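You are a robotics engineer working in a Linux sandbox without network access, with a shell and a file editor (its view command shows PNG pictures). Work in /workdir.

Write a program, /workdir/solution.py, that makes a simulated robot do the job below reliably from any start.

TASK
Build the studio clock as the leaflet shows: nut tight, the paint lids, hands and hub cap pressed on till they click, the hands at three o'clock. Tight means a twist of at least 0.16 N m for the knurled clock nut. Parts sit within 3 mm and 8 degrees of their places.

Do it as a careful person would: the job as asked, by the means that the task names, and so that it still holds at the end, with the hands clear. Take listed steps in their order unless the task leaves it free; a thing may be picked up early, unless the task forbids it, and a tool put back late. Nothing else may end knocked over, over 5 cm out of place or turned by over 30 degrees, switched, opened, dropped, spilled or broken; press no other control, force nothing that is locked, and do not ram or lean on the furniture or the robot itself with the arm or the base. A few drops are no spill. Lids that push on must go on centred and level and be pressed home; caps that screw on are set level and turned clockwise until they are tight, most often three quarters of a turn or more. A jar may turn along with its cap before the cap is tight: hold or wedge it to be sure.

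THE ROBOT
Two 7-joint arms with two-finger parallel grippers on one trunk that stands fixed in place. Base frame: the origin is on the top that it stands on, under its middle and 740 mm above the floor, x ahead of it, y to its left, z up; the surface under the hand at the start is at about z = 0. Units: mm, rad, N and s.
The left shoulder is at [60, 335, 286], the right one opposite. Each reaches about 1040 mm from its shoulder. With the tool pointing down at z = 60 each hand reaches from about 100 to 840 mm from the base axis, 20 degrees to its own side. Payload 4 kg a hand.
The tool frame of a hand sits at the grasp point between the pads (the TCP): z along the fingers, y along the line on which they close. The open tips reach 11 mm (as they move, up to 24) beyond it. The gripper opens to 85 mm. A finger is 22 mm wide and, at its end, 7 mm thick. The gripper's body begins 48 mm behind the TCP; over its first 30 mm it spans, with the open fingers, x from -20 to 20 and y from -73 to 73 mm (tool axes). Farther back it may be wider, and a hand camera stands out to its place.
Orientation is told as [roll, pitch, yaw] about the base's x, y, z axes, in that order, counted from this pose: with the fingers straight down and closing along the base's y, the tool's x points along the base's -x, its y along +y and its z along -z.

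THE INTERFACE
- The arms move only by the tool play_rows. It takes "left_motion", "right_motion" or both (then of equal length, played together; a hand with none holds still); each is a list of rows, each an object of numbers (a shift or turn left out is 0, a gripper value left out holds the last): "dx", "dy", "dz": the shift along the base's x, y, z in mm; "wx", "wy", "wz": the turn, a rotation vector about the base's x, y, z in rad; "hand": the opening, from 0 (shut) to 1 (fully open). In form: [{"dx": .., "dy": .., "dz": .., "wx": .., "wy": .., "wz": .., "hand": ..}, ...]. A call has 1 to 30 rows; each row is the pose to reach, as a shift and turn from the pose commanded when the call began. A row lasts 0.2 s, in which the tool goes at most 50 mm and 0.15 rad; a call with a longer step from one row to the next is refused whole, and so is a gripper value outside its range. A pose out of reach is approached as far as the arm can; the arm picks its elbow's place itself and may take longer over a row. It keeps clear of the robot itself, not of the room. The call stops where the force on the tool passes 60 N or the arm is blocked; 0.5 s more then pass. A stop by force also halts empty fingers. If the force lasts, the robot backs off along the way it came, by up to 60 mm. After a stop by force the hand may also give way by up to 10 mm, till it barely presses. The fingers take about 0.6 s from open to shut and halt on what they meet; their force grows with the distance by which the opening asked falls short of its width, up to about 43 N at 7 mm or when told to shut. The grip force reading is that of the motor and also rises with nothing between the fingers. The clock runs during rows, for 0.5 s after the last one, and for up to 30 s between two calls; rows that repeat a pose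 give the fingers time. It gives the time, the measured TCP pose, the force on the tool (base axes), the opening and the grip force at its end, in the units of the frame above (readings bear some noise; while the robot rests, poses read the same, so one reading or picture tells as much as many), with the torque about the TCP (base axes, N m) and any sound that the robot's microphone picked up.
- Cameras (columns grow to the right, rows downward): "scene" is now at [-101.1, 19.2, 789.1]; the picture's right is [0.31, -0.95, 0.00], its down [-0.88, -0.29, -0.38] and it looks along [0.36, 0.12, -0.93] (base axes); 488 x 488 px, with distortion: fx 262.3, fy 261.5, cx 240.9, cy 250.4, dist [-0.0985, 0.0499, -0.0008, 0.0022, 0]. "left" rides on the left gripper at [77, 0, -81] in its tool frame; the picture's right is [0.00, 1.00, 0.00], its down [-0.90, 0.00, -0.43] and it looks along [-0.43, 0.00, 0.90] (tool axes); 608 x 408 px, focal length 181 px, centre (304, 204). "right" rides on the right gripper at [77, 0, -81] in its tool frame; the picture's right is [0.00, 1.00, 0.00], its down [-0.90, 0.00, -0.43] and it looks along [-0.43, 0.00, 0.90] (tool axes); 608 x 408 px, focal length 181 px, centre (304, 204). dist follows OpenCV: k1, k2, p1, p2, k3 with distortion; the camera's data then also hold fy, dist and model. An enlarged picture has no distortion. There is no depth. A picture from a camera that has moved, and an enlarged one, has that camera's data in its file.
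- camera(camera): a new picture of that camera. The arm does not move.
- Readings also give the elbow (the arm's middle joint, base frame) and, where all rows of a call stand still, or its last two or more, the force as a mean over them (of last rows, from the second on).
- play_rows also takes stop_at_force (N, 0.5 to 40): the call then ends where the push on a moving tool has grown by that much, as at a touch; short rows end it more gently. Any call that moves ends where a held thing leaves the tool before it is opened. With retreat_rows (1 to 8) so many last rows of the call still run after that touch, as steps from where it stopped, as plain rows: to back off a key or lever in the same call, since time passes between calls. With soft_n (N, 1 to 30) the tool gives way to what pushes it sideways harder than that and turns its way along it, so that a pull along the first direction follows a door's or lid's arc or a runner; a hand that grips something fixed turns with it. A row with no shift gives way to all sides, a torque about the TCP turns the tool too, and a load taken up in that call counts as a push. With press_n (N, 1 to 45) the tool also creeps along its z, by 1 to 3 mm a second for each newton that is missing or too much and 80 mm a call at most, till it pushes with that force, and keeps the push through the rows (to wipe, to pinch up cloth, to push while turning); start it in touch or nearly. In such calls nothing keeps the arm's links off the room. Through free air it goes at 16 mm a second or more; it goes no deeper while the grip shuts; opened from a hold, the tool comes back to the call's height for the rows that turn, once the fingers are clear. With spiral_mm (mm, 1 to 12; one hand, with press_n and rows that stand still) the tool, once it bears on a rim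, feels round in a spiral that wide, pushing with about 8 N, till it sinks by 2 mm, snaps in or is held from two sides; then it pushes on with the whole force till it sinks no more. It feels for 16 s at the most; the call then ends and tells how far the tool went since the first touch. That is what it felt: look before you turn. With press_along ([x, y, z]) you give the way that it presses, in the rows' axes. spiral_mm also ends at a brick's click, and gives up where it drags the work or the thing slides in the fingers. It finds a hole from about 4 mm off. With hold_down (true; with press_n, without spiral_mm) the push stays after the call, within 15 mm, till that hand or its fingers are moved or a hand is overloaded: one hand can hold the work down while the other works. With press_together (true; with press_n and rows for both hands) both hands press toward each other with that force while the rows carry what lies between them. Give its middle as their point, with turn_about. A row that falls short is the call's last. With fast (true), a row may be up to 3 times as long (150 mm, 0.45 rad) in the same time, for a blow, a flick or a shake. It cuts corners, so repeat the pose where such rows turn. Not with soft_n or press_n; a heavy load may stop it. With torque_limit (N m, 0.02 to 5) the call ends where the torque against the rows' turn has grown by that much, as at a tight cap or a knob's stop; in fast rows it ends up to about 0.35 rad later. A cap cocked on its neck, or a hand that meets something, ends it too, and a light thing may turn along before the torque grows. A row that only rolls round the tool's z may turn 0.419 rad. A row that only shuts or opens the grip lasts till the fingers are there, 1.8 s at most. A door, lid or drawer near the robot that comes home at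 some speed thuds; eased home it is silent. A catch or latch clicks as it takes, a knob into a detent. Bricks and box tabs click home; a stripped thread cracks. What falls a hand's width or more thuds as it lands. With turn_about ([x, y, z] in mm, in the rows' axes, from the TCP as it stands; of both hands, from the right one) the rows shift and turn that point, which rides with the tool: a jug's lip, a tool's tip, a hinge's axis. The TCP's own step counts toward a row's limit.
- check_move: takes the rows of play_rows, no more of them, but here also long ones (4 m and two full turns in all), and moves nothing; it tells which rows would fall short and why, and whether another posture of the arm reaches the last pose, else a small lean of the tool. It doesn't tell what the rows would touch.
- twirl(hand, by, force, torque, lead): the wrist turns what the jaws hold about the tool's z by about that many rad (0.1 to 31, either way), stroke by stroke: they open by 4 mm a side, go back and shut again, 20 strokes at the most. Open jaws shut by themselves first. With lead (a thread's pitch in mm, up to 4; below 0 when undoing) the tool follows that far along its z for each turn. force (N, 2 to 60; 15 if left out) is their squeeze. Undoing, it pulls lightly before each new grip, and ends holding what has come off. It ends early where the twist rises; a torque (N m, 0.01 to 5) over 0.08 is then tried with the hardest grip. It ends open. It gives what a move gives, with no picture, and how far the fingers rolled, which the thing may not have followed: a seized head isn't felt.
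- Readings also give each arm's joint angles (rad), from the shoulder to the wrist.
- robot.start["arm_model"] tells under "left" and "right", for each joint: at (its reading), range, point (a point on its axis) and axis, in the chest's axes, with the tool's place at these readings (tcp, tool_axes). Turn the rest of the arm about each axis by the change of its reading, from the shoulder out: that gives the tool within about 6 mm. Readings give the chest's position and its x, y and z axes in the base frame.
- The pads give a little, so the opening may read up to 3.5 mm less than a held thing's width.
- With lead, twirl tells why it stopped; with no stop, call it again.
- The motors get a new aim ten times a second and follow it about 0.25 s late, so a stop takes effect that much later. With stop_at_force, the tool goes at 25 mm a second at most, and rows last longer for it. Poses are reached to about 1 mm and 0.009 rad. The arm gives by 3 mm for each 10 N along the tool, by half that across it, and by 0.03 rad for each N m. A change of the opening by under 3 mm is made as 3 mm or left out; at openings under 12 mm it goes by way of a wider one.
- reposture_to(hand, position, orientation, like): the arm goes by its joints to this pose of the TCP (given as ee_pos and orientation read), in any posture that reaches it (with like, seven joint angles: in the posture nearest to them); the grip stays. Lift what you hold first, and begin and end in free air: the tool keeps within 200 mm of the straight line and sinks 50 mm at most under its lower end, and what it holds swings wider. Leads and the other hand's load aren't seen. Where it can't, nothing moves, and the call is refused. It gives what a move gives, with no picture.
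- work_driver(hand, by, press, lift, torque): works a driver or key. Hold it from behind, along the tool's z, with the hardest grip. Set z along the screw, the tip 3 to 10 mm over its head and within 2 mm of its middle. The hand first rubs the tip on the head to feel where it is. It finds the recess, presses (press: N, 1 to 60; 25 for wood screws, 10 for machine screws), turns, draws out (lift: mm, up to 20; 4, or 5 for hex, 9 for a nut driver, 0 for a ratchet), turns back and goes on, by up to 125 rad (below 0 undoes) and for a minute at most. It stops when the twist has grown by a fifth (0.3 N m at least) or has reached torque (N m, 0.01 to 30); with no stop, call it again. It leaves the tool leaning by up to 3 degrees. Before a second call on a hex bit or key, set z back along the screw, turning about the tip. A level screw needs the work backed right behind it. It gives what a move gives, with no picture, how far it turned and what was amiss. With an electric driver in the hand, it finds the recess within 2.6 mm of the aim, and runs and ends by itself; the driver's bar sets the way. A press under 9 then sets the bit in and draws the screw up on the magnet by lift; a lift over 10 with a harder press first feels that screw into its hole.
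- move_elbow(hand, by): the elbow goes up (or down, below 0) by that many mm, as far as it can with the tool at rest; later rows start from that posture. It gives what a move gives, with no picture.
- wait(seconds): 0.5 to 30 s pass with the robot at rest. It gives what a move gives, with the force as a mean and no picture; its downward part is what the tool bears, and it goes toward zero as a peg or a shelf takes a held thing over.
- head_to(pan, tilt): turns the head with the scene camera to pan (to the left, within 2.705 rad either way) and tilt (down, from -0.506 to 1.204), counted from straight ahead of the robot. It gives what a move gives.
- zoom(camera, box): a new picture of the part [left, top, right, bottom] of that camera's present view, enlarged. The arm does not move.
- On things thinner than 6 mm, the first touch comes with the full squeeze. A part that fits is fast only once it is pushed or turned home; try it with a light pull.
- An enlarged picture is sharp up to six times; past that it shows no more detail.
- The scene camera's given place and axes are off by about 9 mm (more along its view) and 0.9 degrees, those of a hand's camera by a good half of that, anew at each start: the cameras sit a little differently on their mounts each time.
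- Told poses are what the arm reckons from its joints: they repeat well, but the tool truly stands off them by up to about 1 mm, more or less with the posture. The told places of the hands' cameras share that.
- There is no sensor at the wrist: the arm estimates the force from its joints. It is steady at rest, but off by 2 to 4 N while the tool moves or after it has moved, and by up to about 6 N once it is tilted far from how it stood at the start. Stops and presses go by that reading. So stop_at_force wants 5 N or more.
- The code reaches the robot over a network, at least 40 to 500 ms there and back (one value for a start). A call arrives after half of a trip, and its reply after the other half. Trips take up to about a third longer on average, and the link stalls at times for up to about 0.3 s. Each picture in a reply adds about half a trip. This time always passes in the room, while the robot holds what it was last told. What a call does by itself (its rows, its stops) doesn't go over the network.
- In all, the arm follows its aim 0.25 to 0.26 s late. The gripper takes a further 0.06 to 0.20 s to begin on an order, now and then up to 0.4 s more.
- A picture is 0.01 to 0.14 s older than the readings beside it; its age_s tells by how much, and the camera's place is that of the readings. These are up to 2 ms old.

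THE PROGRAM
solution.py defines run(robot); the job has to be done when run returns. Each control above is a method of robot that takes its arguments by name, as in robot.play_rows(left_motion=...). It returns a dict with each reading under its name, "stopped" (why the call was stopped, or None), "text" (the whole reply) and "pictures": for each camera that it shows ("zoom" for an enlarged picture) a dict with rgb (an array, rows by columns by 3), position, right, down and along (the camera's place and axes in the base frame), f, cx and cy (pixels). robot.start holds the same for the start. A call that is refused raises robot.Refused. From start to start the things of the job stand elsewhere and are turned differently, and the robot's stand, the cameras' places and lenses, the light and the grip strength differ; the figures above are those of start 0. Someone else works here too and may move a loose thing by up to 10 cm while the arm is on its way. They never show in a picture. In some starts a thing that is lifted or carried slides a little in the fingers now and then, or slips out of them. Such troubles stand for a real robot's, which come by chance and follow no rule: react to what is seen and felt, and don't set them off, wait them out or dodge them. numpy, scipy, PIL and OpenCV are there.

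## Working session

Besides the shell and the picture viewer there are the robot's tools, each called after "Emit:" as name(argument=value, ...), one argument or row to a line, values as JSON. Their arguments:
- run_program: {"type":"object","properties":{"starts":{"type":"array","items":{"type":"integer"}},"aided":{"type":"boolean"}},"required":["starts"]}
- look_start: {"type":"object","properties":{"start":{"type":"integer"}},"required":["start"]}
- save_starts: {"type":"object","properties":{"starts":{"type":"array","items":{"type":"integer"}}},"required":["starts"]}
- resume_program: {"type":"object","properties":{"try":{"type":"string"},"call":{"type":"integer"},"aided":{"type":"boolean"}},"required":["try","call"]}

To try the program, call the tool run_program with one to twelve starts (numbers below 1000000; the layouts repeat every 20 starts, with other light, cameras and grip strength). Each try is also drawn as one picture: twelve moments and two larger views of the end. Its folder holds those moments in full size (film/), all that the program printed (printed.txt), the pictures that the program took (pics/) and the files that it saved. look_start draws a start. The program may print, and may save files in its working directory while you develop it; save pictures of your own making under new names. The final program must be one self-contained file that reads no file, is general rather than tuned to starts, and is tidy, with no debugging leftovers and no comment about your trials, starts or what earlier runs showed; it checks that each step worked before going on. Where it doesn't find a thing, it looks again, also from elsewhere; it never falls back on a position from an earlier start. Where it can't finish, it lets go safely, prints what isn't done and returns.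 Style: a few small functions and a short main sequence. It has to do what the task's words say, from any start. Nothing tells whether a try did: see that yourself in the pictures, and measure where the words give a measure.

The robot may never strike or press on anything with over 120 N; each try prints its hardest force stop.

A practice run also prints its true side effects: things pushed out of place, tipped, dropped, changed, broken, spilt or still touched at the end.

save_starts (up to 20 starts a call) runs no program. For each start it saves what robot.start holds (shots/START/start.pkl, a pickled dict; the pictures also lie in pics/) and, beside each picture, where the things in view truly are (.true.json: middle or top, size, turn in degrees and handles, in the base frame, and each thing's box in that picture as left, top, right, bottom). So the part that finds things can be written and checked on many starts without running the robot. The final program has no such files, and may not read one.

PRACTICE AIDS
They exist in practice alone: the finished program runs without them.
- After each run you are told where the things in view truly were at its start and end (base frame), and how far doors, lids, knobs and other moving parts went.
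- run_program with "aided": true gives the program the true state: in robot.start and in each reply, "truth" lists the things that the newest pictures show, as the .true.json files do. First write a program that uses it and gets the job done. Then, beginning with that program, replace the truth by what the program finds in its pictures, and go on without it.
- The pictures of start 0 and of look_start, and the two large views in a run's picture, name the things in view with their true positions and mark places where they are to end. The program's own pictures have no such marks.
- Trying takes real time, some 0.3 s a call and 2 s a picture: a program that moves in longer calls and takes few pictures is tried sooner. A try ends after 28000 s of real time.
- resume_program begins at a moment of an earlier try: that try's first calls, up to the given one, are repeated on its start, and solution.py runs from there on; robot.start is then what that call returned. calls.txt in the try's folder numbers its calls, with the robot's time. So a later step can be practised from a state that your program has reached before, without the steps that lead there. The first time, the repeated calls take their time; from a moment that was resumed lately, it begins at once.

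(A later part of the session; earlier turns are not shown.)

```bash
cd /workdir && cat src/70_fitting.py
```

```text
# ---------------------------------------------------------------- fitting the parts

def place_movement(bench, arm, part, put):
    arm.lower(insert(arm, part, put, 7), 6)


def place_gasket(bench, arm, part, put):
    """The gasket is tight on the thread; it is started in the grip."""
    insert(arm, part, put, 25)
    arm.press(14, rows=5)
    arm.ease()


def place_palette(bench, arm, part, put):
    """The palette hides the clock and tips in the fingers where it bears on something, so it is watched on the way down."""
    def level():
        return lean(np.linalg.inv(arm.load) @ check_hold(arm, part)) < 0.016

    for short in (39, 17, 4):
        put = insert(arm, part, put, short, level)
    arm.lower(put, 6)


def place_washer(bench, arm, part, put):
    """The finger tips reach below the washer, so it slides the last bit by itself."""
    insert(arm, part, put, 4.5)


def place_nut(bench, arm, part, put):
    """Sets the nut on the thread and gives it a first turn."""
    insert(arm, part, put, 7)
    arm.press(6, rows=4)
    bench.wound = 0.0
    wind(bench, arm, PI)


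def place_snap(bench, arm, part, put):
    """Lids and cap are first pressed in the grip; a hand only lightly, for its hub turns when the pads slide on it."""
    insert(arm, part, put, 2)
    for force in [7] if part in hands else [17, 25]:
        if not arm.clicked:
            arm.press(force)
    arm.ease()


def come_over(bench, part, opening):
    """Holds the empty hand above a part that is at its seat."""
    arm, stance = stance_over(bench, part)
    bench.use(arm).limber()
    arm.travel(stance, opening=part.gape)
    bench.sight_clock(arm)
    yaw, tilt = stance[3:]
    spot = xy(bench.seat(part)) - 8 * np.sign(tilt) * direction(yaw)
    arm.go(stance_at(spot, *stance[2:]), opening=opening, dwell=4)
    return arm


def tamp(bench, part, top, opening, home):
    """Presses on a part's top with the finger tips, ever harder, till it is home."""
    arm = come_over(bench, part, opening)
    above = arm.stance
    arm.lower(at_height(above, top))
    for force in (22, 30, 37, 45, 45):
        arm.press(force, rows=10)
        if done := home(arm):
            break
    arm.ease()
    arm.grip(opening + 12)
    arm.go(above)
    arm.grip(40)
    if not done:
        raise Trouble(f"the {part.name} does not go home")


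def push_gasket(bench, part):
    tamp(bench, part, 33, 14, lambda arm: arm.height() < 23.5)


def clicked(bench):
    return any(arm.clicked for arm in bench.arms)


def push_snap(bench, part):
    if not clicked(bench):
        top = bench.seat(part)[2, 3] + (25 if part in lids else 14)
        tamp(bench, part, top, {hour_hand: 9.5, minute_hand: 8}.get(part, 0), lambda arm: arm.clicked)


def set_hand(bench, part):
    """Sets a hand right by its hub while it still turns on the shaft, and then presses it home."""
    for _ in range(3):
        shift, turn = offset(bench, bench.arm, part)
        if clicked(bench) or abs(turn) < 0.04 or shift > 2:
            break
        arm = come_over(bench, part, part.gape)
        pick = stance_through(arm, apply(bench.seat(part), part.middle), part.seat[2, 3] + 2.5, *arm.stance[3:])
        pick[3] += turn
        arm.go(at_height(pick, arm.stance[2]))
        if arm.lower(pick) < 1.5:
            arm.grip(0)
            arm.go(pick - (0, 0, 0, turn, 0), dwell=3)
        let_go(arm, part)
    push_snap(bench, part)


def stroke_end(arm):
    """The yaw at which a clockwise stroke of the wrist ends."""
    return min(arm.yaw(arm.stance, roll) for roll in (0.45, 0.45 + 1.5 * PI))


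def wind(bench, arm, angle, **options):
    """Turns the gripped nut clockwise by this angle, or as far as the wrist goes."""
    before = arm.stance[3]
    arm.roll_to(max(before - angle, min(stroke_end(arm), before)), dwell=2, **options)
    bench.wound += before - arm.stance[3]


def wind_home(bench, arm):
    """Turns the nut in small steps through the rest of a stroke; tells whether it got tight.

    The torque's reading is rough. Surer signs are that the whole clock turns along or that the fingers ride up on the nut's
    corners; either takes 0.2 N m. The last steps are made while pressing the clock down, which gives some margin."""
    narrowest = arm.opening
    bench.sight_clock(arm, turn=0.25)
    while arm.stance[3] > stroke_end(arm) + 0.5:
        before, narrowest = heading(bench.clock), min(narrowest, arm.opening)
        wind(bench, arm, 0.2)
        bench.sight_clock(arm, turn=0.2)
        if wrap(before - heading(bench.clock)) > 0.07 or arm.opening > narrowest + 0.9:
            for _ in range(2):
                wind(bench, arm, 0.17, press_n=6)
                bench.sight_clock(arm, turn=0.2)
            arm.ease()
            return True
    return False


def tighten(bench, part):
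    """Turns the nut down stroke by stroke: briskly along the free thread, then with care till it is tight."""
    arm = come_over(bench, part, part.gape)
    middle = arm.stance[:2]
    for _ in range(12):
        arm.roll_to(stroke_end(arm) + 1.5 * PI)
        if arm.lower(stance_at(middle, 34, arm.stance[3])) > 2:
            raise Trouble("the fingers found no room beside the nut")
        arm.grip(0)
        if not holds(arm, part):
            raise Trouble("the nut is not between the fingers")
        if bench.wound < FREE_THREAD:
            wind(bench, arm, FREE_THREAD - bench.wound, torque_limit=0.55)
        if wind_home(bench, arm):
            let_go(arm, part)
            bench.find_clock()
            return come_over(bench, part, part.gape)
        arm.grip(part.gape)
    raise Trouble("the nut does not tighten")


def plan_turn(bench, goal):
    """The easiest way for an arm to take the back by its movement toward a goal."""
    turn = np.clip(wrap(heading(goal) - heading(bench.clock)), -1.7, 1.7)
    change = pose(*xy(goal), 0, heading(bench.clock) + turn) @ np.linalg.inv(bench.clock)
    options = []
    for arm, grip, tilt in itertools.product(bench.arms, movement.grips, TILTS):
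        pick = pick_stance(arm, movement, bench.seat(movement), grip, tilt)
        put = stance_of(change @ tool(pick), pick[3])
        options.append(Plan(arm.strain(pick) + arm.strain(put) + 5 * abs(tilt) + arm.parked / 2, arm, pick, put))
    return min(options, key=lambda plan: plan.cost)


def face_clock(bench):
    """Turns the back by its movement so that the palette will have room."""
    goal = best_clock_pose(bench)
    for _ in range(4):
        if abs(wrap(heading(goal) - heading(bench.clock))) < 0.1 and length(xy(goal) - xy(bench.clock)) < 8:
            return
        plan, before = plan_turn(bench, goal), bench.clock
        arm = bench.use(plan.arm)
        arm.limber()
        arm.travel(at_height(plan.pick, 70), opening=movement.gape)
        bench.sight_clock(arm)
        if length(xy(bench.clock) - xy(before)) > 10:
            goal = best_clock_pose(bench)
            continue
        pick = stance_of(bench.clock @ np.linalg.inv(before) @ tool(plan.pick), plan.pick[3])
        arm.go(at_height(pick, 70))
        if arm.lower(raised(pick, 1)) < 2:
            arm.grip(0)
            held = np.linalg.inv(arm.now) @ bench.clock
            arm.move(at_height(plan.put, arm.stance[2]), step=10, dwell=2)
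            bench.clock = pose(*xy(arm.now @ held), 0, heading(arm.now @ held))
        let_go(arm, movement)
        bench.sight_clock(arm)


PLACE = {movement: place_movement, gasket: place_gasket, palette: place_palette, washer: place_washer, nut: place_nut}
SECURE = {gasket: push_gasket, nut: tighten} | dict.fromkeys([*lids, cap], push_snap) | dict.fromkeys(hands, set_hand)


# ---------------------------------------------------------------- the job

def bring(bench, part):
    """Takes a part to its seat, or to a spare place from which it is easier to fit."""
    if part is palette:
        face_clock(bench)
    plan = take(bench, part)
    arm = plan.arm
    if not plan.final:
        set_down(bench, arm, part, raised(plan.put, -1))
        return
    PLACE.get(part, place_snap)(bench, arm, part, hover(bench, arm, part))
    del bench.seen[part]
    bench.placed = part
    let_go(arm, part)


def look_for(bench, part):
    """Finds a part that was lost from sight, at its seat or on the table."""
    bench.find_clock()
    arm, stance = stance_over(bench, part)
    bench.use(arm).limber()
    arm.travel(at_height(stance, CARRY), opening=85)
    if sits(bench, arm, part):
        bench.placed = part
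        return
    bench.survey()
    if part not in bench.seen:
        raise Trouble(f"the {part.name} is nowhere to be seen")


def attempt(bench, part):
    if part not in bench.seen:
        look_for(bench, part)
    for _ in range(6):
        if bench.placed is not part:
            bring(bench, part)
    if bench.placed is part and part in SECURE:
        SECURE[part](bench, part)
    if bench.placed is not part or not sits(bench, bench.arm, part):
        raise Trouble(f"the {part.name} does not sit in its place")
    bench.built.append(part)


def recover(bench, part):
    """Empties the hand safely after a try that failed."""
    arm, bench.placed = bench.arm, None
    if arm.load is not None and still_holds(arm, part):
        set_down(bench, arm, part, arm.source)
        bench.find_clock()
        return
    if arm.load is not None:
        bench.seen.pop(part, None)
    if arm.stance[2] < 70:
        arm.grip(max(arm.opening + 4, part.gape) if arm.opening < 60 else arm.opening)
    arm.load = None
    arm.move(at_height(arm.stance, max(arm.stance[2], CARRY)))


def mount(bench, part, tries=6):
    """Fits one part; after a mishap it looks where the part has got to and tries again."""
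    for arm in bench.arms:
        arm.clicked = False
    for failures in range(tries):
        bench.wary = failures > 0
        try:
            attempt(bench, part)
            break
        except (Trouble, bench.robot.Refused):
            with suppress(Trouble, bench.robot.Refused):
                recover(bench, part)
            if failures + 1 == tries:
                raise
    if part in (movement, palette, lids[-1]):
        bench.sight_shaft(bench.arm)


def prepare(bench):
    """Finds the back, calibrates the hands' cameras on it and looks the table over."""
    for arm in bench.arms:
        arm.go(at_height(arm.stance, 310))
    bench.find_back()
    for arm in bench.arms:
        if length(xy(bench.clock) - arm.shoulder) < 790:
            bench.calibrate(arm, back)
    bench.survey()


def inspect(bench):
    """Looks the finished clock over; gives the parts that have left their places."""
    return [part for part in (*hands, cap) if not sits(bench, bench.arm, part)]


def withdraw(bench):
    """Opens the hands and takes them clear of the work."""
    for arm in sorted(bench.arms, key=lambda arm: arm is not bench.arm):
        with suppress(Trouble, bench.robot.Refused):
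            if arm.load is not None:
                arm.lower(at_height(arm.stance, 0))
                arm.grip(min(arm.opening + 9, 85))
            arm.park()


def run(robot):
    bench = Bench(robot)
    try:
        prepare(bench)
        for part in STEPS:
            mount(bench, part)
        for part in inspect(bench):
            print(f"The {part.name} does not seem to be in its place.")
    except Exception as trouble:
        print(f"Stopped: {trouble}. Not fitted:", ", ".join(part.name for part in STEPS if part not in bench.built))
    withdraw(bench)
```

```bash
cd /workdir && cat src/10_geometry.py src/15_parts.py src/17_colours.py src/18_kit.py src/25_finding.py
```

```text
"""Builds the studio clock. Units: mm, rad, N. Poses are 4 x 4 matrices in the base frame."""
import itertools
from contextlib import suppress
from dataclasses import dataclass, replace
from functools import cached_property

import cv2
import numpy as np
from scipy.ndimage import binary_opening, distance_transform_edt, map_coordinates
from scipy.optimize import least_squares
from scipy.spatial.transform import Rotation

PI = np.pi


class Trouble(Exception):
    """A step did not work."""


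# ---------------------------------------------------------------- poses

def pose(x=0.0, y=0.0, z=0.0, yaw=0.0, pitch=0.0, roll=0.0):
    (a, b, c), (p, q, r) = np.cos([yaw, pitch, roll]).tolist(), np.sin([yaw, pitch, roll]).tolist()
    return np.array([[a * b, a * q * r - p * c, a * q * c + p * r, x],
                     [p * b, p * q * r + a * c, p * q * c - a * r, y],
                     [-q, b * r, b * c, z], [0, 0, 0, 1]], float)


def nudge(step):
    """The pose that a shift and a rotation vector make."""
    frame = pose(*step[:3])
    frame[:3, :3] = Rotation.from_rotvec(step[3:6]).as_matrix()
    return frame


def shifted(frame, step, axes=np.eye(3)):
    """A pose after a shift and a turn about its own origin, both told in the given axes."""
    step = np.asarray(step, float)
    return pose(*frame[:3, 3]) @ nudge(np.r_[axes @ step[:3], axes @ step[3:6]]) @ pose(*-frame[:3, 3]) @ frame


def apply(frame, points):
    return np.asarray(points, float) @ frame[:3, :3].T + frame[:3, 3]


def xy(frame):
    return frame[:2, 3]


def heading(frame):
    return np.arctan2(frame[1, 0], frame[0, 0])


def lean(frame):
    return np.arccos(np.clip(frame[2, 2], -1, 1))


def wrap(angle):
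    return (angle + PI) % (2 * PI) - PI


def length(vectors):
    return np.linalg.norm(vectors, axis=-1)


def direction(angle):
    return np.stack([np.cos(angle), np.sin(angle)], -1)


# ---------------------------------------------------------------- shapes

def circle(radius, z, centre=(0.0, 0.0), count=48):
    points = centre + radius * direction(np.arange(count) * 2 * PI / count)
    return np.c_[points, np.full(count, z)]


def turned(*profile):
    """A convex solid of revolution from (radius, z) pairs."""
    return np.vstack([circle(radius, z) for radius, z in profile])


def box(xs, ys, zs):
    return np.array([(x, y, z) for x in xs for y in ys for z in zs], float)


def block(xs, ys, zs, chamfer):
    """A box with its edges taken off."""
    sides = np.array([xs, ys, zs], float)
    return np.vstack([box(*sides + np.outer(inset, (chamfer, -chamfer))) for inset in 1 - np.eye(3)])


def rod(z, *profile):
    """A convex round rod along x from (radius, x) pairs."""
    return turned(*profile)[:, [2, 0, 1]] + [0, 0, z]


class Shape:
    """What shows of a thing: convex solids (later ones in front), rims (with the sign of their step in
    brightness) and the two ends of bores that one sees through."""

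    def __init__(self, solids=(), rims=(), bores=()):
        self.solids, self.rims, self.bores = list(solids), list(rims), list(bores)
        self.points = np.vstack(self.solids + [rim for rim, _ in self.rims])
        self.bulk = np.vstack([self.points, self.points * (1, 1, 0)])
        self.size = max(length(self.points[:, :2]))
        self.centre = np.array([0, 0, self.points[:, 2].max() / 2])

    def resting(self, frame, spot, ground):
        """The pose, turned as this one, in which the centre is above a spot and the lowest point on the ground."""
        return pose(*spot - apply(frame, self.centre)[:2], ground - self.foot(frame)) @ frame

    def foot(self, frame):
        return apply(frame, self.bulk)[:, 2].min()


def clock_hand(hub, bore, reach):
    """A clock hand that points along x."""
    shank = rod(2.6, (2, -18.3), (2.6, -6), (2.8, reach - 9), (2, reach - 4.5), (0.2, reach))
    return Shape([shank, turned((hub, 0), (hub, 7.3), (hub - 0.5, 7.8))], [(circle(bore, 7.8), 0)])


def ring(outer, inner, height):
    return Shape([turned((outer, 0), (outer, height))], bores=[(circle(inner, 0), circle(inner, height))])


# ---------------------------------------------------------------- the parts' shapes

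# The clock's frame: x toward three o'clock, y toward twelve, the origin under the shaft.
POCKET_SIDE = [(28.8, -28.8), (28.8, -13.05), (46.1, -13.05), (46.1, 13.05), (28.8, 13.05), (28.8, 28.8),
               (9.8, 28.8), (9.8, 40)]
POCKET = np.array([(x, y, 20) for x, y in POCKET_SIDE] + [(-x, y, 20) for x, y in POCKET_SIDE[::-1]])
PINS = [(36, 45), (-36, 45)]
WELLS = {hour: 80 * direction(PI / 2 - hour * PI / 6) for hour in range(1, 13)}
SHAFT = [turned((4.9, 16), (4.9, 37), (3.9, 39)), turned((3.0, 39), (3.0, 47), (2.4, 48)),
         turned((1.7, 48), (1.7, 60), (0.8, 62))]
FREE_THREAD = 33.0      # the angle by which the nut spins down before it can bear on the washer

BACK = Shape([turned((100, 0), (100, 20))], [(POCKET, 1)])
SUNK_MOVEMENT = Shape(SHAFT, [(circle(3, 16, (0, 33.5)), -1)])
MOVEMENT = Shape([block((-8.6, 8.6), (27, 38.5), (0, 15.4), 0.5), block((-27.6, 27.6), (-27.6, 27.6), (0, 15.8), 1), *SHAFT],
                 SUNK_MOVEMENT.rims)
PALETTE = Shape(rims=[(circle(12.35, 8, well), 1) for well in WELLS.values()]
                + [(circle(3.1, 8, pin), 1) for pin in PINS] + [(circle(4.8, 8), 1)])
GASKET, WASHER = ring(12.6, 5.35, 2), ring(10.6, 5.35, 1.3)
SQUEEZED_GASKET = Shape([GASKET.solids[0] * (1.02, 0.89, 1)], bores=[[end * (1, 0.82, 1) for end in GASKET.bores[0]]])
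NUT = Shape(rims=[(circle(10.2, 10), 0), (circle(5.2, 10), 1)])
LID = Shape([turned((9.1, 15), (9.1, 17.8), (1.5, 21.2)), turned((10.4, 0), (11.5, 1.2), (11.8, 6), (11.8, 15.8), (11, 17))],
            [(circle(10.35, 17), 0)])
HOUR_HAND, MINUTE_HAND = clock_hand(7.8, 3.2, 48), clock_hand(6.8, 1.95, 65)
CAP = Shape([turned((6.2, 0), (6.4, 8.9), (3.5, 11.5))])


# ---------------------------------------------------------------- colours

# As they show once a picture is balanced so that the table has its colour.
TABLE = (150, 175, 150)
COLOURS = [("table", TABLE), ("table", (95, 113, 96)), ("wood", (177, 142, 92)), ("wood", (140, 108, 70)),
           ("slate", (93, 109, 113)), ("rubber", (168, 81, 64)), ("brass", (224, 187, 73)), ("brass", (150, 115, 35)),
           ("brass", (226, 215, 105)), ("brass", (226, 220, 145)),
           ("yellow", (234, 220, 62)), ("orange", (219, 138, 59)), ("red", (196, 62, 54)), ("pink", (232, 124, 161)),
           ("purple", (143, 85, 155)), ("blue", (60, 108, 175)), ("teal", (52, 159, 152)), ("green", (147, 200, 74)),
           ("brown", (113, 80, 58)), ("black", (55, 56, 54)), ("grey", (132, 138, 135)), ("white", (232, 239, 223))]
GROUND, UNSEEN = "table wood", len(COLOURS)


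def among(colours):
    """For each of the known colours, whether it is one of these; a half for what is out of sight."""
    return np.array([name in colours.split() for name, _ in COLOURS] + [0.5])


def hue_and_tone(rgb):
    red, green, blue = np.moveaxis(np.log(np.asarray(rgb, np.float32) + 20), -1, 0)
    return np.stack([red - green, blue - green, 0.1 * (red + green + blue)], -1)


def colour_labels(rgb):
    """For each pixel, the number of the nearest of the known colours."""
    rgb = cv2.GaussianBlur(rgb, (0, 0), 0.8)
    red, blue, tone = np.moveaxis(hue_and_tone(rgb), -1, 0)
    greenish = (abs(red + blue + 0.26) < 0.13) & (abs(red - blue) < 0.22) & (tone > 1.35)
    table = np.median(rgb[greenish], 0) if greenish.mean() > 0.02 else TABLE
    known = hue_and_tone([colour for _, colour in COLOURS])
    return np.argmax(hue_and_tone(rgb * np.divide(TABLE, table)) @ known.T - np.sum(known ** 2, 1) / 2, -1)


def dots(z, *spots):
    return np.array([(x, y, z) for x, y in spots], float)


def rings(z, *radii):
    return np.vstack([circle(radius, z, count=12) for radius in radii])


# Marks tell a thing by the colours at points of it; the first point is the one to search for.
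def lid_marks(colour):
    return [(colour, rings(17, 0, 4, 7.5)), (GROUND, rings(8.5, 17, 19)), (GROUND, rings(8.5, 23, 27))]


def hand_marks(tip, reach):
    return [(tip, box((reach - 7, reach - 9, reach - 5), [0], [4])), ("black", box(range(-10, reach - 26, 4), [0], [5])),
            ("black grey", rings(7, 4.5)), (GROUND, box((-16, 15, 25, 35), (-7.5, 7.5), [2]))]


BACK_MARKS = [("slate", dots(20, (0, -70))), ("slate", rings(20, 70, 90)), (GROUND, rings(10, 120))]
MOVEMENT_MARKS = [("black", box((18, -18, -22, 22), (-20, -10, 10, 20), [16])),
                  ("black grey slate", box((-6, 6), (30, 34), [15])),
                  (GROUND, dots(10, (-23, 37), (23, 37), (-18, 40), (18, 40))), (GROUND, rings(8, 50))]
PALETTE_MARKS = [("wood", dots(8, (-52, 0))), ("wood", rings(8, 30, 100)), ("wood", box((-115, -165), (-15, 0, 15), [8])),
                 ("table", dots(8, (-140, 12), (-195, 0), (-140, 92), (-150, -85), (122, 0), (0, 125), (0, -125)))]
GASKET_MARKS = [("rubber red", rings(2, 8, 10.5)), ("wood brown black", rings(2, 1.5)), (GROUND + " brown", rings(0, 17))]
WASHER_MARKS = [("brass yellow", rings(1, 7.5, 8.5)), ("wood brown black", rings(1, 1.5)), (GROUND + " brown", rings(0, 15))]
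NUT_MARKS = [("white grey", rings(10, 7.5, 8.5)), ("black brown slate wood", rings(10, 1.5)), (GROUND, rings(5, 19))]
CAP_MARKS = [("brass", dots(7, (0, 0))), ("brass yellow white", rings(7, 2, 4.5)),
             (GROUND, rings(5, 10.5, 12)), (GROUND, rings(5, 15, 18))]


# ---------------------------------------------------------------- the kit

def angles(count):
    return np.arange(count) * 2 * PI / count


@dataclass(eq=False)
class Part:
    name: str
    shape: Shape
    marks: list
    seat: np.ndarray            # its place in the clock's frame
    width: float = 0.0          # between the pads
    gape: float = 0.0           # the opening that lets it go
    tip: float = 0.0            # how high above its foot the finger tips end
    squeeze: float = 0.0        # the opening asked while it is held
    middle: tuple = (0, 0, 5)   # the point between the pads, before the turn of the grip
    grips: tuple = tuple(angles(24))
    grounds: tuple = (0, 8)     # the heights at which it may lie, the likeliest first
    yaws: int = 1               # how many turns to try when looking for it
    keyed: bool = False         # whether its turn matters
    leans: tuple = ()           # the angles from upright at which it may also come to rest
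    fuss: float = 5             # the cost of fitting it with the tool tilted


def lid(colour, hour):
    return Part(colour + " lid", LID, lid_marks(colour), pose(*WELLS[hour], 24.2), 23.3, 30, 9, middle=(0, 0, 13),
                leans=(0.35, PI / 2, 2.65, PI))


back = Part("back", BACK, BACK_MARKS, pose(), grounds=(0,), keyed=True)
movement = Part("movement", MOVEMENT, MOVEMENT_MARKS, pose(z=4), 55, 64, grips=(PI / 2, -PI / 2), yaws=24, keyed=True,
                leans=(0.15,), fuss=30)
gasket = Part("gasket", GASKET, GASKET_MARKS, pose(z=20), 22.5, 36, -4.5, 22, (0, 0, 1), grounds=(16, 8, 0))
palette = Part("palette", PALETTE, PALETTE_MARKS, pose(z=21.5), 66, 73, -4.5, 0, (69.3, 0, 5),
               grips=tuple(angles(12)[3:10]), grounds=(29.5, 0), yaws=36, keyed=True)
washer = Part("washer", WASHER, WASHER_MARKS, pose(z=29.7), 22.4, 32, -3.5, 18, (0, 0, 1), grounds=(16, 8, 0))
nut = Part("nut", NUT, NUT_MARKS, pose(z=30.7), 21.5, 29, 1.5, grounds=(8, 0), leans=(0.25, 0.55), fuss=40)
lids = [lid(colour, hour) for colour, hour in zip(
    "pink red orange yellow green teal blue purple white grey black brown".split(), (3, 2, 1, 12, 7, 6, 5, 4, 11, 10, 9, 8))]
hour_hand = Part("hour hand", HOUR_HAND, hand_marks("red rubber", 48), pose(z=43.7), 16.3, 24, 1.7,
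                 grips=(0, PI), grounds=(8, 0), yaws=72, keyed=True)
minute_hand = Part("minute hand", MINUTE_HAND, hand_marks("blue", 65), pose(z=52.3, yaw=PI / 2), 14.3, 22, 1.7,
                   grips=(0, PI), grounds=(8, 0), yaws=72, keyed=True)
hands = [hour_hand, minute_hand]
cap = Part("hub cap", CAP, CAP_MARKS, pose(z=60.5), 13.3, 21, 1.7, leans=(0.5, PI / 2, 2.5, PI))
stem = replace(movement, width=9.8, gape=24, tip=20, middle=(0, 0, 26), grips=tuple(angles(24)))  # the movement by its shaft
STEPS = [movement, gasket, palette, washer, nut, *lids, *hands, cap]


def face(built):
    """What shows of the clock once these parts are on it."""
    if palette not in built:
        return BACK
    top = 28.8 if nut in built else 29.6
    return Shape([apply(part.seat, turned((12.35, 4.6), (11.8, 15.3), (11.2, 16.5))) for part in lids if part in built],
                 [(circle(12.35, top, xy(part.seat)), 1) for part in lids if part not in built]
                 + [(circle(3.1, top, pin), 1) for pin in PINS])


# ---------------------------------------------------------------- finding things

@dataclass
class Sighting:
    score: float
    frame: np.ndarray
    view: View


def fit(view, marks, frame):
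    return np.prod([view.has(colours, apply(frame, points)).mean() for colours, points in marks])


def pin_holes(view, frame):
    """How much darker a palette in this pose is where its pin holes should be."""
    def tone(radius):
        return view.sample(view.project(apply(frame, [circle(radius, 8, pin, 12) for pin in PINS]))).mean()

    return 1 - tone(2.4) / tone(7)


def right_way_round(view, frame, before=None):
    """The palette's wells look the same at every hour; its outline tells the turn, with its pin holes or its turn before."""
    def score(trial):
        hint = pin_holes(view, trial) if before is None else 0.15 * (abs(wrap(heading(trial) - before)) < PI / 12)
        return fit(view, palette.marks, trial) + hint

    return max((frame @ pose(yaw=yaw) for yaw in angles(12)), key=score)


def sightings(view, part, ground, before=None):
    """Where a picture may show the part, judged by its colours and its outline; before is its last known pose."""
    found, guesses = [], spot(view, part.marks, ground, angles(part.yaws))
    if part.keyed and before is not None:
        guesses.append((fit(view, part.marks, before), before))
    for colours, guess in guesses:
        turn = PI if part in (back, movement) else 0.2 * part.keyed
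        frame, share = locate(view, part.shape, guess, 3 + part.shape.size / 8, turn, rise=4)
        score = share * (1 + colours) / 2 if part is palette or guess is before else colours * (1 + share) / 2
        found.append(Sighting(score, right_way_round(view, frame) if part is palette else frame, view))
    return found


def likeliest(found, near):
    """The best of some sightings; those near the given pose count for more."""
    return max(found, key=lambda seen: seen.score - length(xy(seen.frame) - xy(near)) / 3000, default=None)


def at_level(view, frame, z):
    """The level pose at this height that looks the same from the camera."""
    return pose(*view.on_level(view.project(frame[:3, 3]), z), heading(frame))


def crossing(views, points):
    """The point nearest to the lines of sight to these points."""
    rays = [point - view.camera[:3, 3] for view, point in zip(views, points)]
    across = [np.eye(3) - np.outer(ray, ray) / (ray @ ray) for ray in rays]
    return np.linalg.solve(sum(across), sum(matrix @ point for matrix, point in zip(across, points)))


def stray(z, grounds):
    """How unlikely it is that a thing's lowest point is at this height."""
    return 0.06 * max(min(abs(z + 0.7 - ground) for ground in grounds) - 1.5, 0)


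def wrong_end(view, part, frame):
    """How unlikely this pose is by the end that it shows: a lid's underside is plain, its top has a rim."""
    ray = view.camera[:3, 3] - apply(frame, part.shape.centre)
    facing = ray @ frame[:3, 2] / length(ray)
    if part not in lids or abs(facing) < 0.35:
        return 0.0
    z, outer = (17.3, 10.1) if facing > 0 else (0, 8.1)
    face_points = apply(frame, [circle(radius, z, count=24) for radius in np.arange(2, outer, 0.5)])
    tones = view.sample(view.project(face_points), 2.0).sum(-1)
    plain = np.abs(np.diff(tones, 2, 0)).max(0).mean() < 0.038 * (tones.mean() + 60)
    return 0.4 * (plain == (facing > 0))


def tumbled(views, part, upright, grounds):
    """The upright, leaning or lying pose that best fits a picture from above and a close one, and its score."""
    shape, found = Shape(part.shape.solids) if part.shape.solids else part.shape, []
    ground = min(grounds, key=lambda ground: abs(ground - upright[2, 3]))
    for angle, toward in [(0, 0), *itertools.product(part.leans, angles(8))]:
        guess = shape.resting(shifted(upright, [0, 0, 0, *angle * direction(toward), 0]), xy(upright), ground)
        above, share_above = locate(views[0], shape, guess, 6, 0.1 if part.keyed else 0.4, tip=0.05)
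        close, share = locate(views[1], shape, above, 7, 0.1, rise=4, tip=0.15)
        centres = [apply(frame, shape.centre) for frame in (above, close)]
        frame = pose(*crossing(views, centres) - centres[1]) @ close
        doubt = stray(shape.foot(frame), grounds) + wrong_end(views[1], part, close) + 0.05 * (angle > 0)
        found.append((frame, np.sqrt(share_above * share) - doubt))
    return max(found, key=lambda pair: pair[1])


class Table:
    """Where the top was seen to be bare, and where the leaflets and the wall stand."""
    CELL = 8.0
    GRID = np.stack(np.meshgrid(np.arange(-160, 960, CELL), np.arange(-1200, 1600, CELL), [0.0], indexing="ij"), -1)[:, :, 0]

    def __init__(self, views, low):
        seen = np.any([view.has("table", self.GRID) == 1 for view in views], 0)
        self.bare = cv2.medianBlur(seen.astype(np.uint8), 3) > 0
        self.wall = np.percentile(self.GRID[self.bare][:, 0], 99.5)
        tall = ~self.bare & (self.GRID[..., 0] > LANE + 70)
        for frame in low:
            tall &= length(self.GRID[..., :2] - xy(frame)) > 125
        self.from_tall = distance_transform_edt(~binary_opening(tall, np.ones((7, 18)))) * self.CELL

    def read(self, chart, points):
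        cells = (points[..., :2] - self.GRID[0, 0, :2]) / self.CELL
        return map_coordinates(chart, np.moveaxis(cells, -1, 0), order=1, mode="nearest")

    def room(self, points, taken, spared):
        """How far the points are from all that lies on the top; taken and spared are (spot, radius) pairs."""
        bare = self.bare.copy()
        for discs, value in ((spared, True), (taken, False)):
            for middle, radius in discs:
                bare[length(self.GRID[..., :2] - middle) < radius] = value
        return self.read(distance_transform_edt(bare) * self.CELL, points)

    def clearance(self, points):
        """How far points in the air are from the wall and from the leaflets, which lean back."""
        return np.minimum(self.read(self.from_tall, points - 0.55 * points[:, 2:] * [1, 0, 0]), self.wall - points[:, 0])
```

```bash
cd /workdir && cat src/20_vision.py dev/trace.py rs.sh lg.sh tr.sh build.sh; ls -d tries/06* 2>/dev/null || ls
```

```text
# ---------------------------------------------------------------- pictures

class View:
    """A picture with its camera; mount is the camera's true pose relative to the told one."""

    def __init__(self, picture, mount=np.eye(4)):
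        self.rgb = np.asarray(picture["rgb"], np.float32)
        self.focal, self.middle = picture["f"], np.array([picture["cx"], picture["cy"]])
        self.told = pose(*picture["position"])
        axes = np.array([picture["right"], picture["down"], picture["along"]]).T
        self.told[:3, :3] = Rotation.from_matrix(axes).as_matrix()
        self.camera = self.told @ mount
        self.blockers = []
        self.blurs = {}

    def project(self, points):
        local = (points - self.camera[:3, 3]) @ self.camera[:3, :3]
        return self.middle + self.focal * local[..., :2] / np.maximum(local[..., 2:], 1.0)

    def on_level(self, pixels, z):
        """Where the rays of these pixels meet a level plane."""
        flat = (np.asarray(pixels, float) - self.middle) / self.focal
        rays = np.concatenate([flat, np.ones_like(flat[..., :1])], -1) @ self.camera[:3, :3].T
        return self.camera[:3, 3] + rays * (z - self.camera[2, 3]) / np.minimum(rays[..., 2:], -0.05)

    def scale(self, point):
        """Pixels for a millimetre at that point."""
        return self.focal / max((point - self.camera[:3, 3]) @ self.camera[:3, 2], 1.0)

    def shows(self, pixels, margin=3):
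        return np.all((pixels > margin) & (pixels < np.array(self.rgb.shape[1::-1]) - 1 - margin), -1)

    def sample(self, pixels, blur=1.0):
        if blur not in self.blurs:
            self.blurs[blur] = cv2.GaussianBlur(self.rgb, (0, 0), blur)
        grid = np.clip(pixels, -9, 999).astype(np.float32)
        return cv2.remap(self.blurs[blur], grid, None, cv2.INTER_LINEAR, borderMode=cv2.BORDER_REPLICATE)

    @cached_property
    def labels(self):
        labels = colour_labels(self.rgb).astype(np.uint8)
        for solid in self.blockers:
            cv2.fillConvexPoly(labels, self.contour(solid).astype(np.int32), UNSEEN)
        return labels

    def has(self, colours, points):
        """Which points have one of these colours; a half where they are out of sight."""
        pixels = self.project(points)
        columns, rows = np.moveaxis(np.clip(pixels + 0.5, 0, np.array(self.labels.shape[::-1]) - 1).astype(int), -1, 0)
        return among(colours)[np.where(self.shows(pixels, 0), self.labels[rows, columns], UNSEEN)]

    def hull(self, points):
        return cv2.convexHull(self.project(points).astype(np.float32), returnPoints=False)[:, 0]

    def contour(self, points):
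        return cv2.convexHull(self.project(points).astype(np.float32))[:, 0]


def spread(view, frame, loop, spacing):
    """Points spaced evenly along a closed line in the picture, with its outward normals there."""
    loop = np.vstack([loop, loop[:1]])
    pixels = view.project(apply(frame, loop))
    steps = np.diff(pixels, axis=0)
    run = np.r_[0, np.cumsum(length(steps))]
    at = np.linspace(0, run[-1], int(np.clip(run[-1] / spacing, 10, 90)), endpoint=False) + 1e-3
    points = np.stack([np.interp(at, run, column) for column in loop.T], 1)
    along = steps[np.clip(np.searchsorted(run, at) - 1, 0, len(steps) - 1)]
    sense = np.sign(np.sum(pixels[:-1, 0] * pixels[1:, 1] - pixels[1:, 0] * pixels[:-1, 1]))
    return points, sense * along[:, ::-1] * [1, -1] / np.maximum(length(along)[:, None], 1e-9)


def inside(pixels, hull, margin):
    """Which pixels lie within a hull that is widened by the margin."""
    result = np.all((pixels > hull.min(0) - margin) & (pixels < hull.max(0) + margin), 1)
    result[result] = [cv2.pointPolygonTest(hull, tuple(pixel), True) > -margin for pixel in pixels[result]]
    return result


def outline(view, shape, frame):
    """The edges of a shape that should be in sight: own points, normals in the picture, signs of the step."""
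    solids = [apply(frame, solid) for solid in shape.solids]
    hulls = [view.contour(solid) for solid in solids]
    lines = [(solid[view.hull(solids[i])], 0, hulls[i + 1:], None) for i, solid in enumerate(shape.solids)]
    elevation = (view.camera[:3, 3] - frame[:3, 3]) @ frame[:3, 2]
    lines += [(rim, sign, [], None) for rim, sign in shape.rims if elevation > rim[0, 2] + 25]
    lines += [(ends[i], 0, [], view.contour(apply(frame, ends[1 - i]))) for ends in shape.bores for i in (0, 1)]
    blockers = [view.contour(solid) for solid in view.blockers]
    found = []
    for loop, sign, covers, window in lines:
        points, normals = spread(view, frame, loop, 6.0)
        pixels = view.project(apply(frame, points))
        seen = view.shows(pixels, 6) & (window is None or inside(pixels, window, 0.3))
        for hull in covers + blockers:
            seen &= ~inside(pixels, hull, 3)
        found.append((points[seen], normals[seen], np.full(seen.sum(), sign)))
    return [np.concatenate(column) for column in zip(*found)]


def contrast(inner, outer, signs):
    """Strength of a colour step, relative to the brightness; none where its sign is wrong."""
    step = outer - inner
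    strength = length(step) / (length(outer + inner) / 2 + 90)
    return np.where(signs * step.sum(-1) < 0, 0.0, strength)


def search(view, shape, frame, reach, turn=0.0, plane=np.eye(3)):
    """The shift and turn in a plane, within reach, that lays the outline best on the picture's edges."""
    scale = view.scale(frame[:3, 3])
    size = shape.size
    step = max(reach / 8, 1.5 / scale)
    while True:
        blur = round(max(1.0, 0.6 * step * scale), 1)
        ticks = np.arange(-np.ceil(reach / step), np.ceil(reach / step) + 1) * step
        shifts = box(ticks, ticks, [0]) @ plane.T
        turns = np.ceil(turn * size / step / 1.5)
        best = (-1.0, frame)
        for angle in np.linspace(-turn, turn, 2 * int(turns) + 1):
            trial = shifted(frame, np.r_[0, 0, 0, 0, 0, angle], plane)
            points, normals, signs = outline(view, shape, trial)
            if len(points) < 8:
                continue
            pixels = view.project(apply(trial, points) + shifts[:, None])
            steps = contrast(view.sample(pixels - blur * normals, blur), view.sample(pixels + blur * normals, blur), signs)
            scores = np.mean(steps / (steps + 0.08), 1)
            if scores.max() > best[0]:
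                best = (scores.max(), pose(*shifts[scores.argmax()]) @ trial)
        frame = best[1]
        if step * scale < 2.5:
            return frame
        reach, turn, step = 1.5 * step, min(turn, 2 * step / size), step / 2.5


def edges(view, shape, frame, reach):
    """For each point of the outline, the strongest edge within reach (pixels) along its normal."""
    points, normals, signs = outline(view, shape, frame)
    if len(points) < 8:
        return points, normals, normals, np.zeros(len(points), bool)
    pixels = view.project(apply(frame, points))
    offsets = np.arange(-reach - 1.5, reach + 1.6, 0.5)
    colours = view.sample(pixels[:, None] + normals[:, None] * offsets[:, None])
    steps = length(colours[:, 4:] - colours[:, :-4]) * (contrast(colours[:, :-4], colours[:, 4:], signs[:, None]) > 0)
    rows, peak = np.arange(len(points)), np.clip(steps.argmax(1), 1, steps.shape[1] - 2)
    before, top, after = (steps[rows, peak + k] for k in (-1, 0, 1))
    fine = offsets[peak + 2] + 0.25 * (before - after) / np.minimum(before - 2 * top + after, -1e-6)
    return points, normals, pixels + normals * fine[:, None], (top >= np.maximum(before, after)) & (top > 7)


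def adjust(views, shape, place, slack, reaches=(5, 3, 2.5)):
    """Fits numbers, each known to within its slack, to the edges; place turns them into the shape's pose.

    Gives the numbers and the share of the outline that lies on edges."""
    def misses(numbers):
        frame = place(numbers * slack)
        return np.concatenate([np.sum((view.project(apply(frame, points[found])) - pixels[found]) * normals[found], 1)
                               for view, (points, normals, pixels, found) in zip(views, matches)])

    def costs(numbers):
        miss = misses(numbers)
        return np.r_[np.sign(miss) * np.sqrt(np.log1p((3 * miss / reach) ** 2)) / 2, numbers]

    numbers = np.zeros(len(slack))
    for reach in reaches:
        frame = place(numbers * slack)
        matches = [edges(view, shape, frame, reach) for view in views]
        numbers = least_squares(costs, numbers, x_scale="jac", max_nfev=15).x
    return numbers * slack, np.sum(np.abs(misses(numbers)) < 1.3) / max(sum(len(m[0]) for m in matches), 25)


def locate(view, shape, guess, reach, turn=0.0, rise=0.0, tip=0.0):
    """The pose of a shape near a guess, and the share of its outline that the picture confirms."""
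    frame = search(view, shape, guess, reach, turn)
    slack = np.array([3, 3, rise, tip, tip, min(turn, 0.1)])
    numbers, share = adjust([view], shape, lambda numbers: shifted(frame, numbers), slack)
    return shifted(frame, numbers), share


def locate_held(view, shape, guess, hand, turn):
    """The pose of a shape that may have slid along the pads and turned on them, and the share that is confirmed."""
    pads = hand[:3, [2, 0, 1]]
    frame = search(view, shape, pose(*3 * pads[:, 0]) @ guess, 7, turn, pads[:, [0, 2, 2]] * (1, 0.2, 1))
    slack = np.array([3, 0.1, 0.5, 0.01, 0.01, 0.005 + turn / 8])
    numbers, share = adjust([view], shape, lambda numbers: shifted(frame, numbers, pads), slack)
    return shifted(frame, numbers, pads), share


def calibrate(views, shape, frames):
    """The camera's mount with which all views show the shape in one place, that place, and the share confirmed."""
    def place(numbers):
        for view in views:
            view.camera = view.told @ mount @ nudge(numbers[:6])
        return middle @ pose(numbers[6], numbers[7], 0, numbers[8])

    def costs(numbers):
        points = apply(place(numbers * slack), shape.points)
        misses = [(view.project(points) - pixels).ravel() / 10 for view, pixels in zip(views, seen)]
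        return np.concatenate([*misses, numbers])

    seen = [view.project(apply(frame, shape.points)) for view, frame in zip(views, frames)]
    mount, middle = np.linalg.inv(views[0].told) @ views[0].camera, pose(*xy(frames[0]), 0, heading(frames[0]))
    slack = np.array([6, 6, 6, 0.012, 0.012, 0.012, 20, 20, 0.1])
    numbers = least_squares(costs, np.zeros(9)).x * slack
    mount, middle = mount @ nudge(numbers[:6]), place(numbers)
    numbers, share = adjust(views, shape, place, slack / 2)
    return mount @ nudge(numbers[:6]), place(numbers), share


def spot(view, marks, ground, yaws):
    """Level poses at which a thing's marks fit the picture, each with its score, the best first."""
    colours, points = marks[0]
    size = max(length(points[:, :2]).max() for _, points in marks)
    stride = int(np.clip(size * view.focal / view.camera[2, 3] / 16, 1, 12))
    pixels = np.argwhere(among(colours)[view.labels[::stride, ::stride]] == 1)[:, ::-1] * stride
    anchors = view.on_level(pixels, ground + points[0, 2])
    anchors = anchors[length(anchors - view.camera[:3, 3]) < 1400]
    trials = []
    for yaw in yaws:
        turn = pose(yaw=yaw)
        places = anchors - apply(turn, points[0])
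        scores = np.ones(len(places))
        for names, marked in marks:
            scores = scores * view.has(names, places[:, None] + apply(turn, marked)).mean(1)
            places, scores = places[scores > 0.15], scores[scores > 0.15]
        trials.append(np.c_[places, np.full(len(places), yaw), scores])
    trials, found = np.vstack(trials), []
    while len(trials) and len(found) < 3:
        best = trials[trials[:, 4].argmax()]
        near = length(trials[:, :2] - best[:2]) < size
        alike = trials[near & (trials[:, 4] > 0.9 * best[4]) & (trials[:, 3] == best[3])]
        found.append((best[4], pose(*alike.mean(0)[:4])))
        trials = trials[~near]
    return found




# ======== development tracing (not part of the final program)
import PIL.Image, functools, time, pickle, traceback
np.set_printoptions(precision=2, suppress=True, linewidth=200)
_log = open('log.txt', 'w'); _n = [0]; _depth = [0]; _calls = [0]; _B = [None]
def fmt(a): return np.array2string(np.asarray(a, float), precision=2, suppress_small=True, separator=' ').replace('  ', ' ').replace('  ', ' ')
def pf(T): return 'None' if T is None else fmt(np.r_[T[:3, 3], np.degrees(heading(T)), np.degrees(lean(T))])
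def LOG(*a): print(' ' * _depth[0], *a, file=_log, flush=True)
def shot(view, shape, frame, tag):
    im = np.clip(view.rgb, 0, 255).astype(np.uint8).copy()
    pts, n, pix, found = edges(view, shape, frame, 2.5); p = view.project(apply(frame, pts))
    for q, e, f in zip(p, pix, found):
        cv2.circle(im, (int(q[0] * 16), int(q[1] * 16)), 20, (0, 255, 255) if f and length(q - e) < 1.3 else (255, 0, 0), -1, cv2.LINE_AA, 4)
    _n[0] += 1; cv2.putText(im, tag, (4, 400), 0, .7, (255, 255, 0), 2); PIL.Image.fromarray(im).save(f'v{_n[0]:03d}.jpg', quality=85); return _n[0]
_locate = locate
def locate(view, shape, guess, *a, **k):
    import sys
    who = sys._getframe(1).f_code.co_name; f, s = _locate(view, shape, guess, *a, **k)
    if who not in ('sightings', 'tumbled'): LOG(f'loc {who} v{shot(view, shape, f, who)} s{s:.2f}', pf(f), 'd', fmt(f[:3, 3] - guess[:3, 3]), f'{np.degrees(wrap(heading(f) - heading(guess))):.1f}')
    return f, s
def _wrap(name, show=None, owner=None):
    f = getattr(owner, name) if owner else globals()[name]
    @functools.wraps(f)
    def g(*a, **k):
        tag = ' '.join(x.name if isinstance(x, Part) else x.side if isinstance(x, Arm) else '' for x in a).strip()
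        if not show: LOG(f'{name} {tag} #{_calls[0]} t{max(A.reply["time_s"] for A in _B[0].arms):.0f}')
        _depth[0] += 1
        try: r = f(*a, **k)
        except Trouble as e:
            if not getattr(e, 'told', 0): e.told = 1; LOG('!! TROUBLE', e); print(f'#{_calls[0]}', str(e).replace('the ', '').replace('was stopped: stopped in', '')[:60])
            raise
        except Exception as e:
            if not getattr(e, 'told', 0): e.told = 1; LOG('!! CRASH', traceback.format_exc()); print('CRASH', repr(e)[:200])
            raise
        finally: _depth[0] -= 1
        if show:
            t = show(a, r)
            if t: LOG(name, t)
        return r
    setattr(owner, name, g) if owner else globals().__setitem__(name, g)
def _snd(A): return ' | '.join(l[:200].replace('the force on the tool changed by as much as was asked', 'touch').split('; the commanded')[0] for l in A.reply['text'].split('\n') if not l.startswith(('time_s', 'left_', 'right_', 'chest', 'head', 'truth')) and 'joints allow' not in l)
def _st(A): return f"{fmt(stance_of(A.now, A.stance[3]))} F{fmt(A.reply[A.side + '_contact_force'])} o{A.opening} {_snd(A)}"
_wrap('offset', lambda a, r: fmt(r) if a[2] in hands else '')
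for n in 'mount bring look_for recover take hover set_down face_clock insert tamp tighten'.split(): _wrap(n)
for n in 'survey calibrate sight_shaft find_clock'.split(): _wrap(n, owner=Bench)
_wrap('choose', lambda a, r: f'{r.cost:.1f} {r.arm.side} {fmt(r.pick)} {fmt(r.put)} final {r.final} {"STEM" if r.handle else ""}')
_wrap('choose_righting', lambda a, r: f'{r.cost:.1f} {r.arm.side} {fmt(r.pick)} {fmt(r.put)}'); _wrap('tumbled', lambda a, r: f'v{shot(a[0][1], a[1].shape, r[0], "tumbled")} v{shot(a[0][0], a[1].shape, r[0], "tumbled")} {r[1]:.2f} {fmt(r[0][:3, 3])} axis {fmt(r[0][:3, 2])}')
_wrap('refind', lambda a, r: f'{r} {a[0].seen[a[2]].score:.2f} {pf(a[0].seen[a[2]].frame)}')
_wrap('crossing', lambda a, r: fmt(r) if _depth[0] < 9 and __import__('sys')._getframe(2).f_code.co_name == 'measure' else ''); _wrap('best_clock_pose', lambda a, r: pf(a[0].clock) + ' -> ' + pf(r)); _wrap('wind', lambda a, r: f'{a[2]:.2f} twist {a[1].twist:.2f} wound {_B[0].wound:.1f} o{a[1].opening}')
_wrap('calibrate', lambda a, r: f'{fmt(r[0][:3, 3])} {pf(r[1])} {r[2]:.2f}')
_wrap('lower', lambda a, r: f'{r:.1f} ' + _st(a[0]), Arm); _wrap('press', lambda a, r: f'{a[1]} {r} ' + _st(a[0]), Arm)
_wrap('grip', lambda a, r: f'{a[1]:.0f} -> {_st(a[0])}', Arm)
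_wrap('move', lambda a, r: f'{r[:14] if r else r} {_st(a[0])} q{fmt(a[0].joints)}' if (r and 'as was asked' not in r) or 'heard' in _snd(a[0]) else '', Arm)
_wrap('reaches', lambda a, r: '' if r else 'NO ' + _last[0]['text'][:300], Arm); _wrap('swing', lambda a, r: f'{a[0].side} {fmt(a[1])}', Arm)
_wrap('survey', lambda a, r: ' '.join(f'{p.name.split()[0]} {s.score:.2f}{fmt(xy(s.frame).round())}' for p, s in a[0].seen.items()) + f' wall {a[0].table.wall}', Bench)
_wrap('sight_shaft', lambda a, r: fmt(a[0].shaft), Bench)
_wrap('seek_clock', lambda a, r: f'{r} {pf(a[0].clock)}', Bench)
_read = Arm.read
def _rd(self, reply): self.reply, self.twist = reply, reply[self.side + '_torque'][2]; return _read(self, reply)
Arm.read = _rd
_last = [None]; _Bench = Bench.__init__
def _init(self, robot): _Bench(self, robot); _B[0] = self
Bench.__init__ = _init
class _Robot:
    def __init__(self, robot): self.r = robot; self.n = 0; self.start = robot.start; self.Refused = robot.Refused
    def __getattr__(self, name):
        def g(**k):
            _calls[0] += 1; _last[0] = getattr(self.r, name)(**k); return _last[0]
        return g
def _dump(B):
    def vw(v): return dict(png=cv2.imencode('.png', v.rgb.astype(np.uint8))[1], d={k: x for k, x in v.__dict__.items() if k in ('focal', 'middle', 'told', 'camera', 'blockers')})
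    views = {id(s.view): vw(s.view) for s in B.seen.values() if s.view is not None}
    D = dict(arms=[{k: x for k, x in A.__dict__.items() if k not in ('robot', 'reply')} for A in B.arms], views=views,
             seen={p.name: (s.score, s.frame, id(s.view)) for p, s in B.seen.items()}, built=[p.name for p in B.built], table=B.table.__dict__,
             rest={k: x for k, x in B.__dict__.items() if k not in ('robot', 'arms', 'seen', 'built', 'table', 'doubts', 'arm', 'placed')}, calls=_calls[0], arm=B.arms.index(B.arm))
    pickle.dump(D, open(f'state{_calls[0]}.pkl', 'wb'))
def _load(B, path):
    D = pickle.load(open(path, 'rb')); P = {p.name: p for p in STEPS}; V = {}
    for k, v in D['views'].items():
        V[k] = View.__new__(View); V[k].__dict__.update(v['d'], blurs={}, rgb=cv2.imdecode(v['png'], 1).astype(np.float32))
    for A, d in zip(B.arms, D['arms']): A.__dict__.update(d)
    B.__dict__.update(D['rest']); B.seen = {P[n]: Sighting(s, f, V.get(v)) for n, (s, f, v) in D['seen'].items()}; B.built = [P[n] for n in D['built']]
    B.table = Table.__new__(Table); B.table.__dict__.update(D['table']); _calls[0] = D['calls']; B.arm = B.arms[D.get('arm', 0)]
_mount = mount
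def mount(B, part):
    if part not in B.built: _dump(B); return _mount(B, part)
_locate_held = locate_held
def locate_held(view, shape, guess, hand, *a):
    f, s = _locate_held(view, shape, guess, hand, *a); R = hand[:3, :3].T
    pickle.dump(dict(png=cv2.imencode('.png', view.rgb.astype(np.uint8))[1], d={k: x for k, x in view.__dict__.items() if k in ('focal', 'middle', 'told', 'camera', 'blockers')},
                     guess=guess, hand=hand, part=STEPS[len(_B[0].built)].name), open(f'hold{_calls[0]}.pkl', 'wb'))
    LOG(f'held v{shot(view, shape, f, "held")} s{s:.2f}', fmt(R @ (f[:3, 3] - guess[:3, 3])), fmt(R @ Rotation.from_matrix(f[:3, :3] @ guess[:3, :3].T).as_rotvec())); return f, s
_wrap('sits', lambda a, r: str(r)); _wrap('stance_over', lambda a, r: f'{r[0].side} {fmt(r[1])}')
_prepare = prepare
def prepare(B): _load(B, RESUME) if 'RESUME' in globals() else _prepare(B)
_run = run
def run(robot):
    t = time.process_time()
    try: _run(_Robot(robot))
    except Exception as e: LOG(traceback.format_exc()); print('CRASH', ''.join(traceback.format_exception(e)[-1 if isinstance(e, Trouble) else -3:])[-400:])
    print('built', len(_B[0].built), f'cpu {time.process_time() - t:.0f}')
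#!/bin/bash
# rs.sh RUN CALL : builds solution.py to resume from runs/RUN/stateCALL.pkl
cd /workdir; echo "RESUME = '/workdir/runs/$1/state$2.pkl'" > tmp/resume.py; shift; shift; ./build.sh dev/trace.py tmp/resume.py "$@"
#!/bin/bash
# lg.sh RUN [from pattern] [max lines]: the log of a run from the first match on
cd /workdir; sed -n "/${2:-mount}/,\$p" runs/$1/log.txt | grep -v "^ *\(File\|try\|~\|raise\|swing\|Trace\)" | sed 's/; the commanded pose is now the measured one//; s/\. /  /g; s/  */ /g' | cut -c1-${4:-190} | head -${3:-200}
#!/bin/bash
# tr.sh RUN [before] [after] [width]: the log around each trouble
cd /workdir; grep -v "^ *\(File\|try\|~\|raise\|swing\|Trace\)" runs/$1/log.txt | grep -v "loc seek_clock.* s0.[012]" | sed 's/\. /  /g; s/  */ /g' | grep -B${2:-6} -A${3:-3} "TROUBLE" | cut -c1-${4:-170}
#!/bin/bash
# build.sh [extra dev files]: concatenates the sources into solution.py
cd /workdir; cat src/*.py "$@" > solution.py
build.sh
dev
lg.sh
log.txt
pics
rs.sh
runs
shots
solution.py
src
start0
tmp
tr.sh
```

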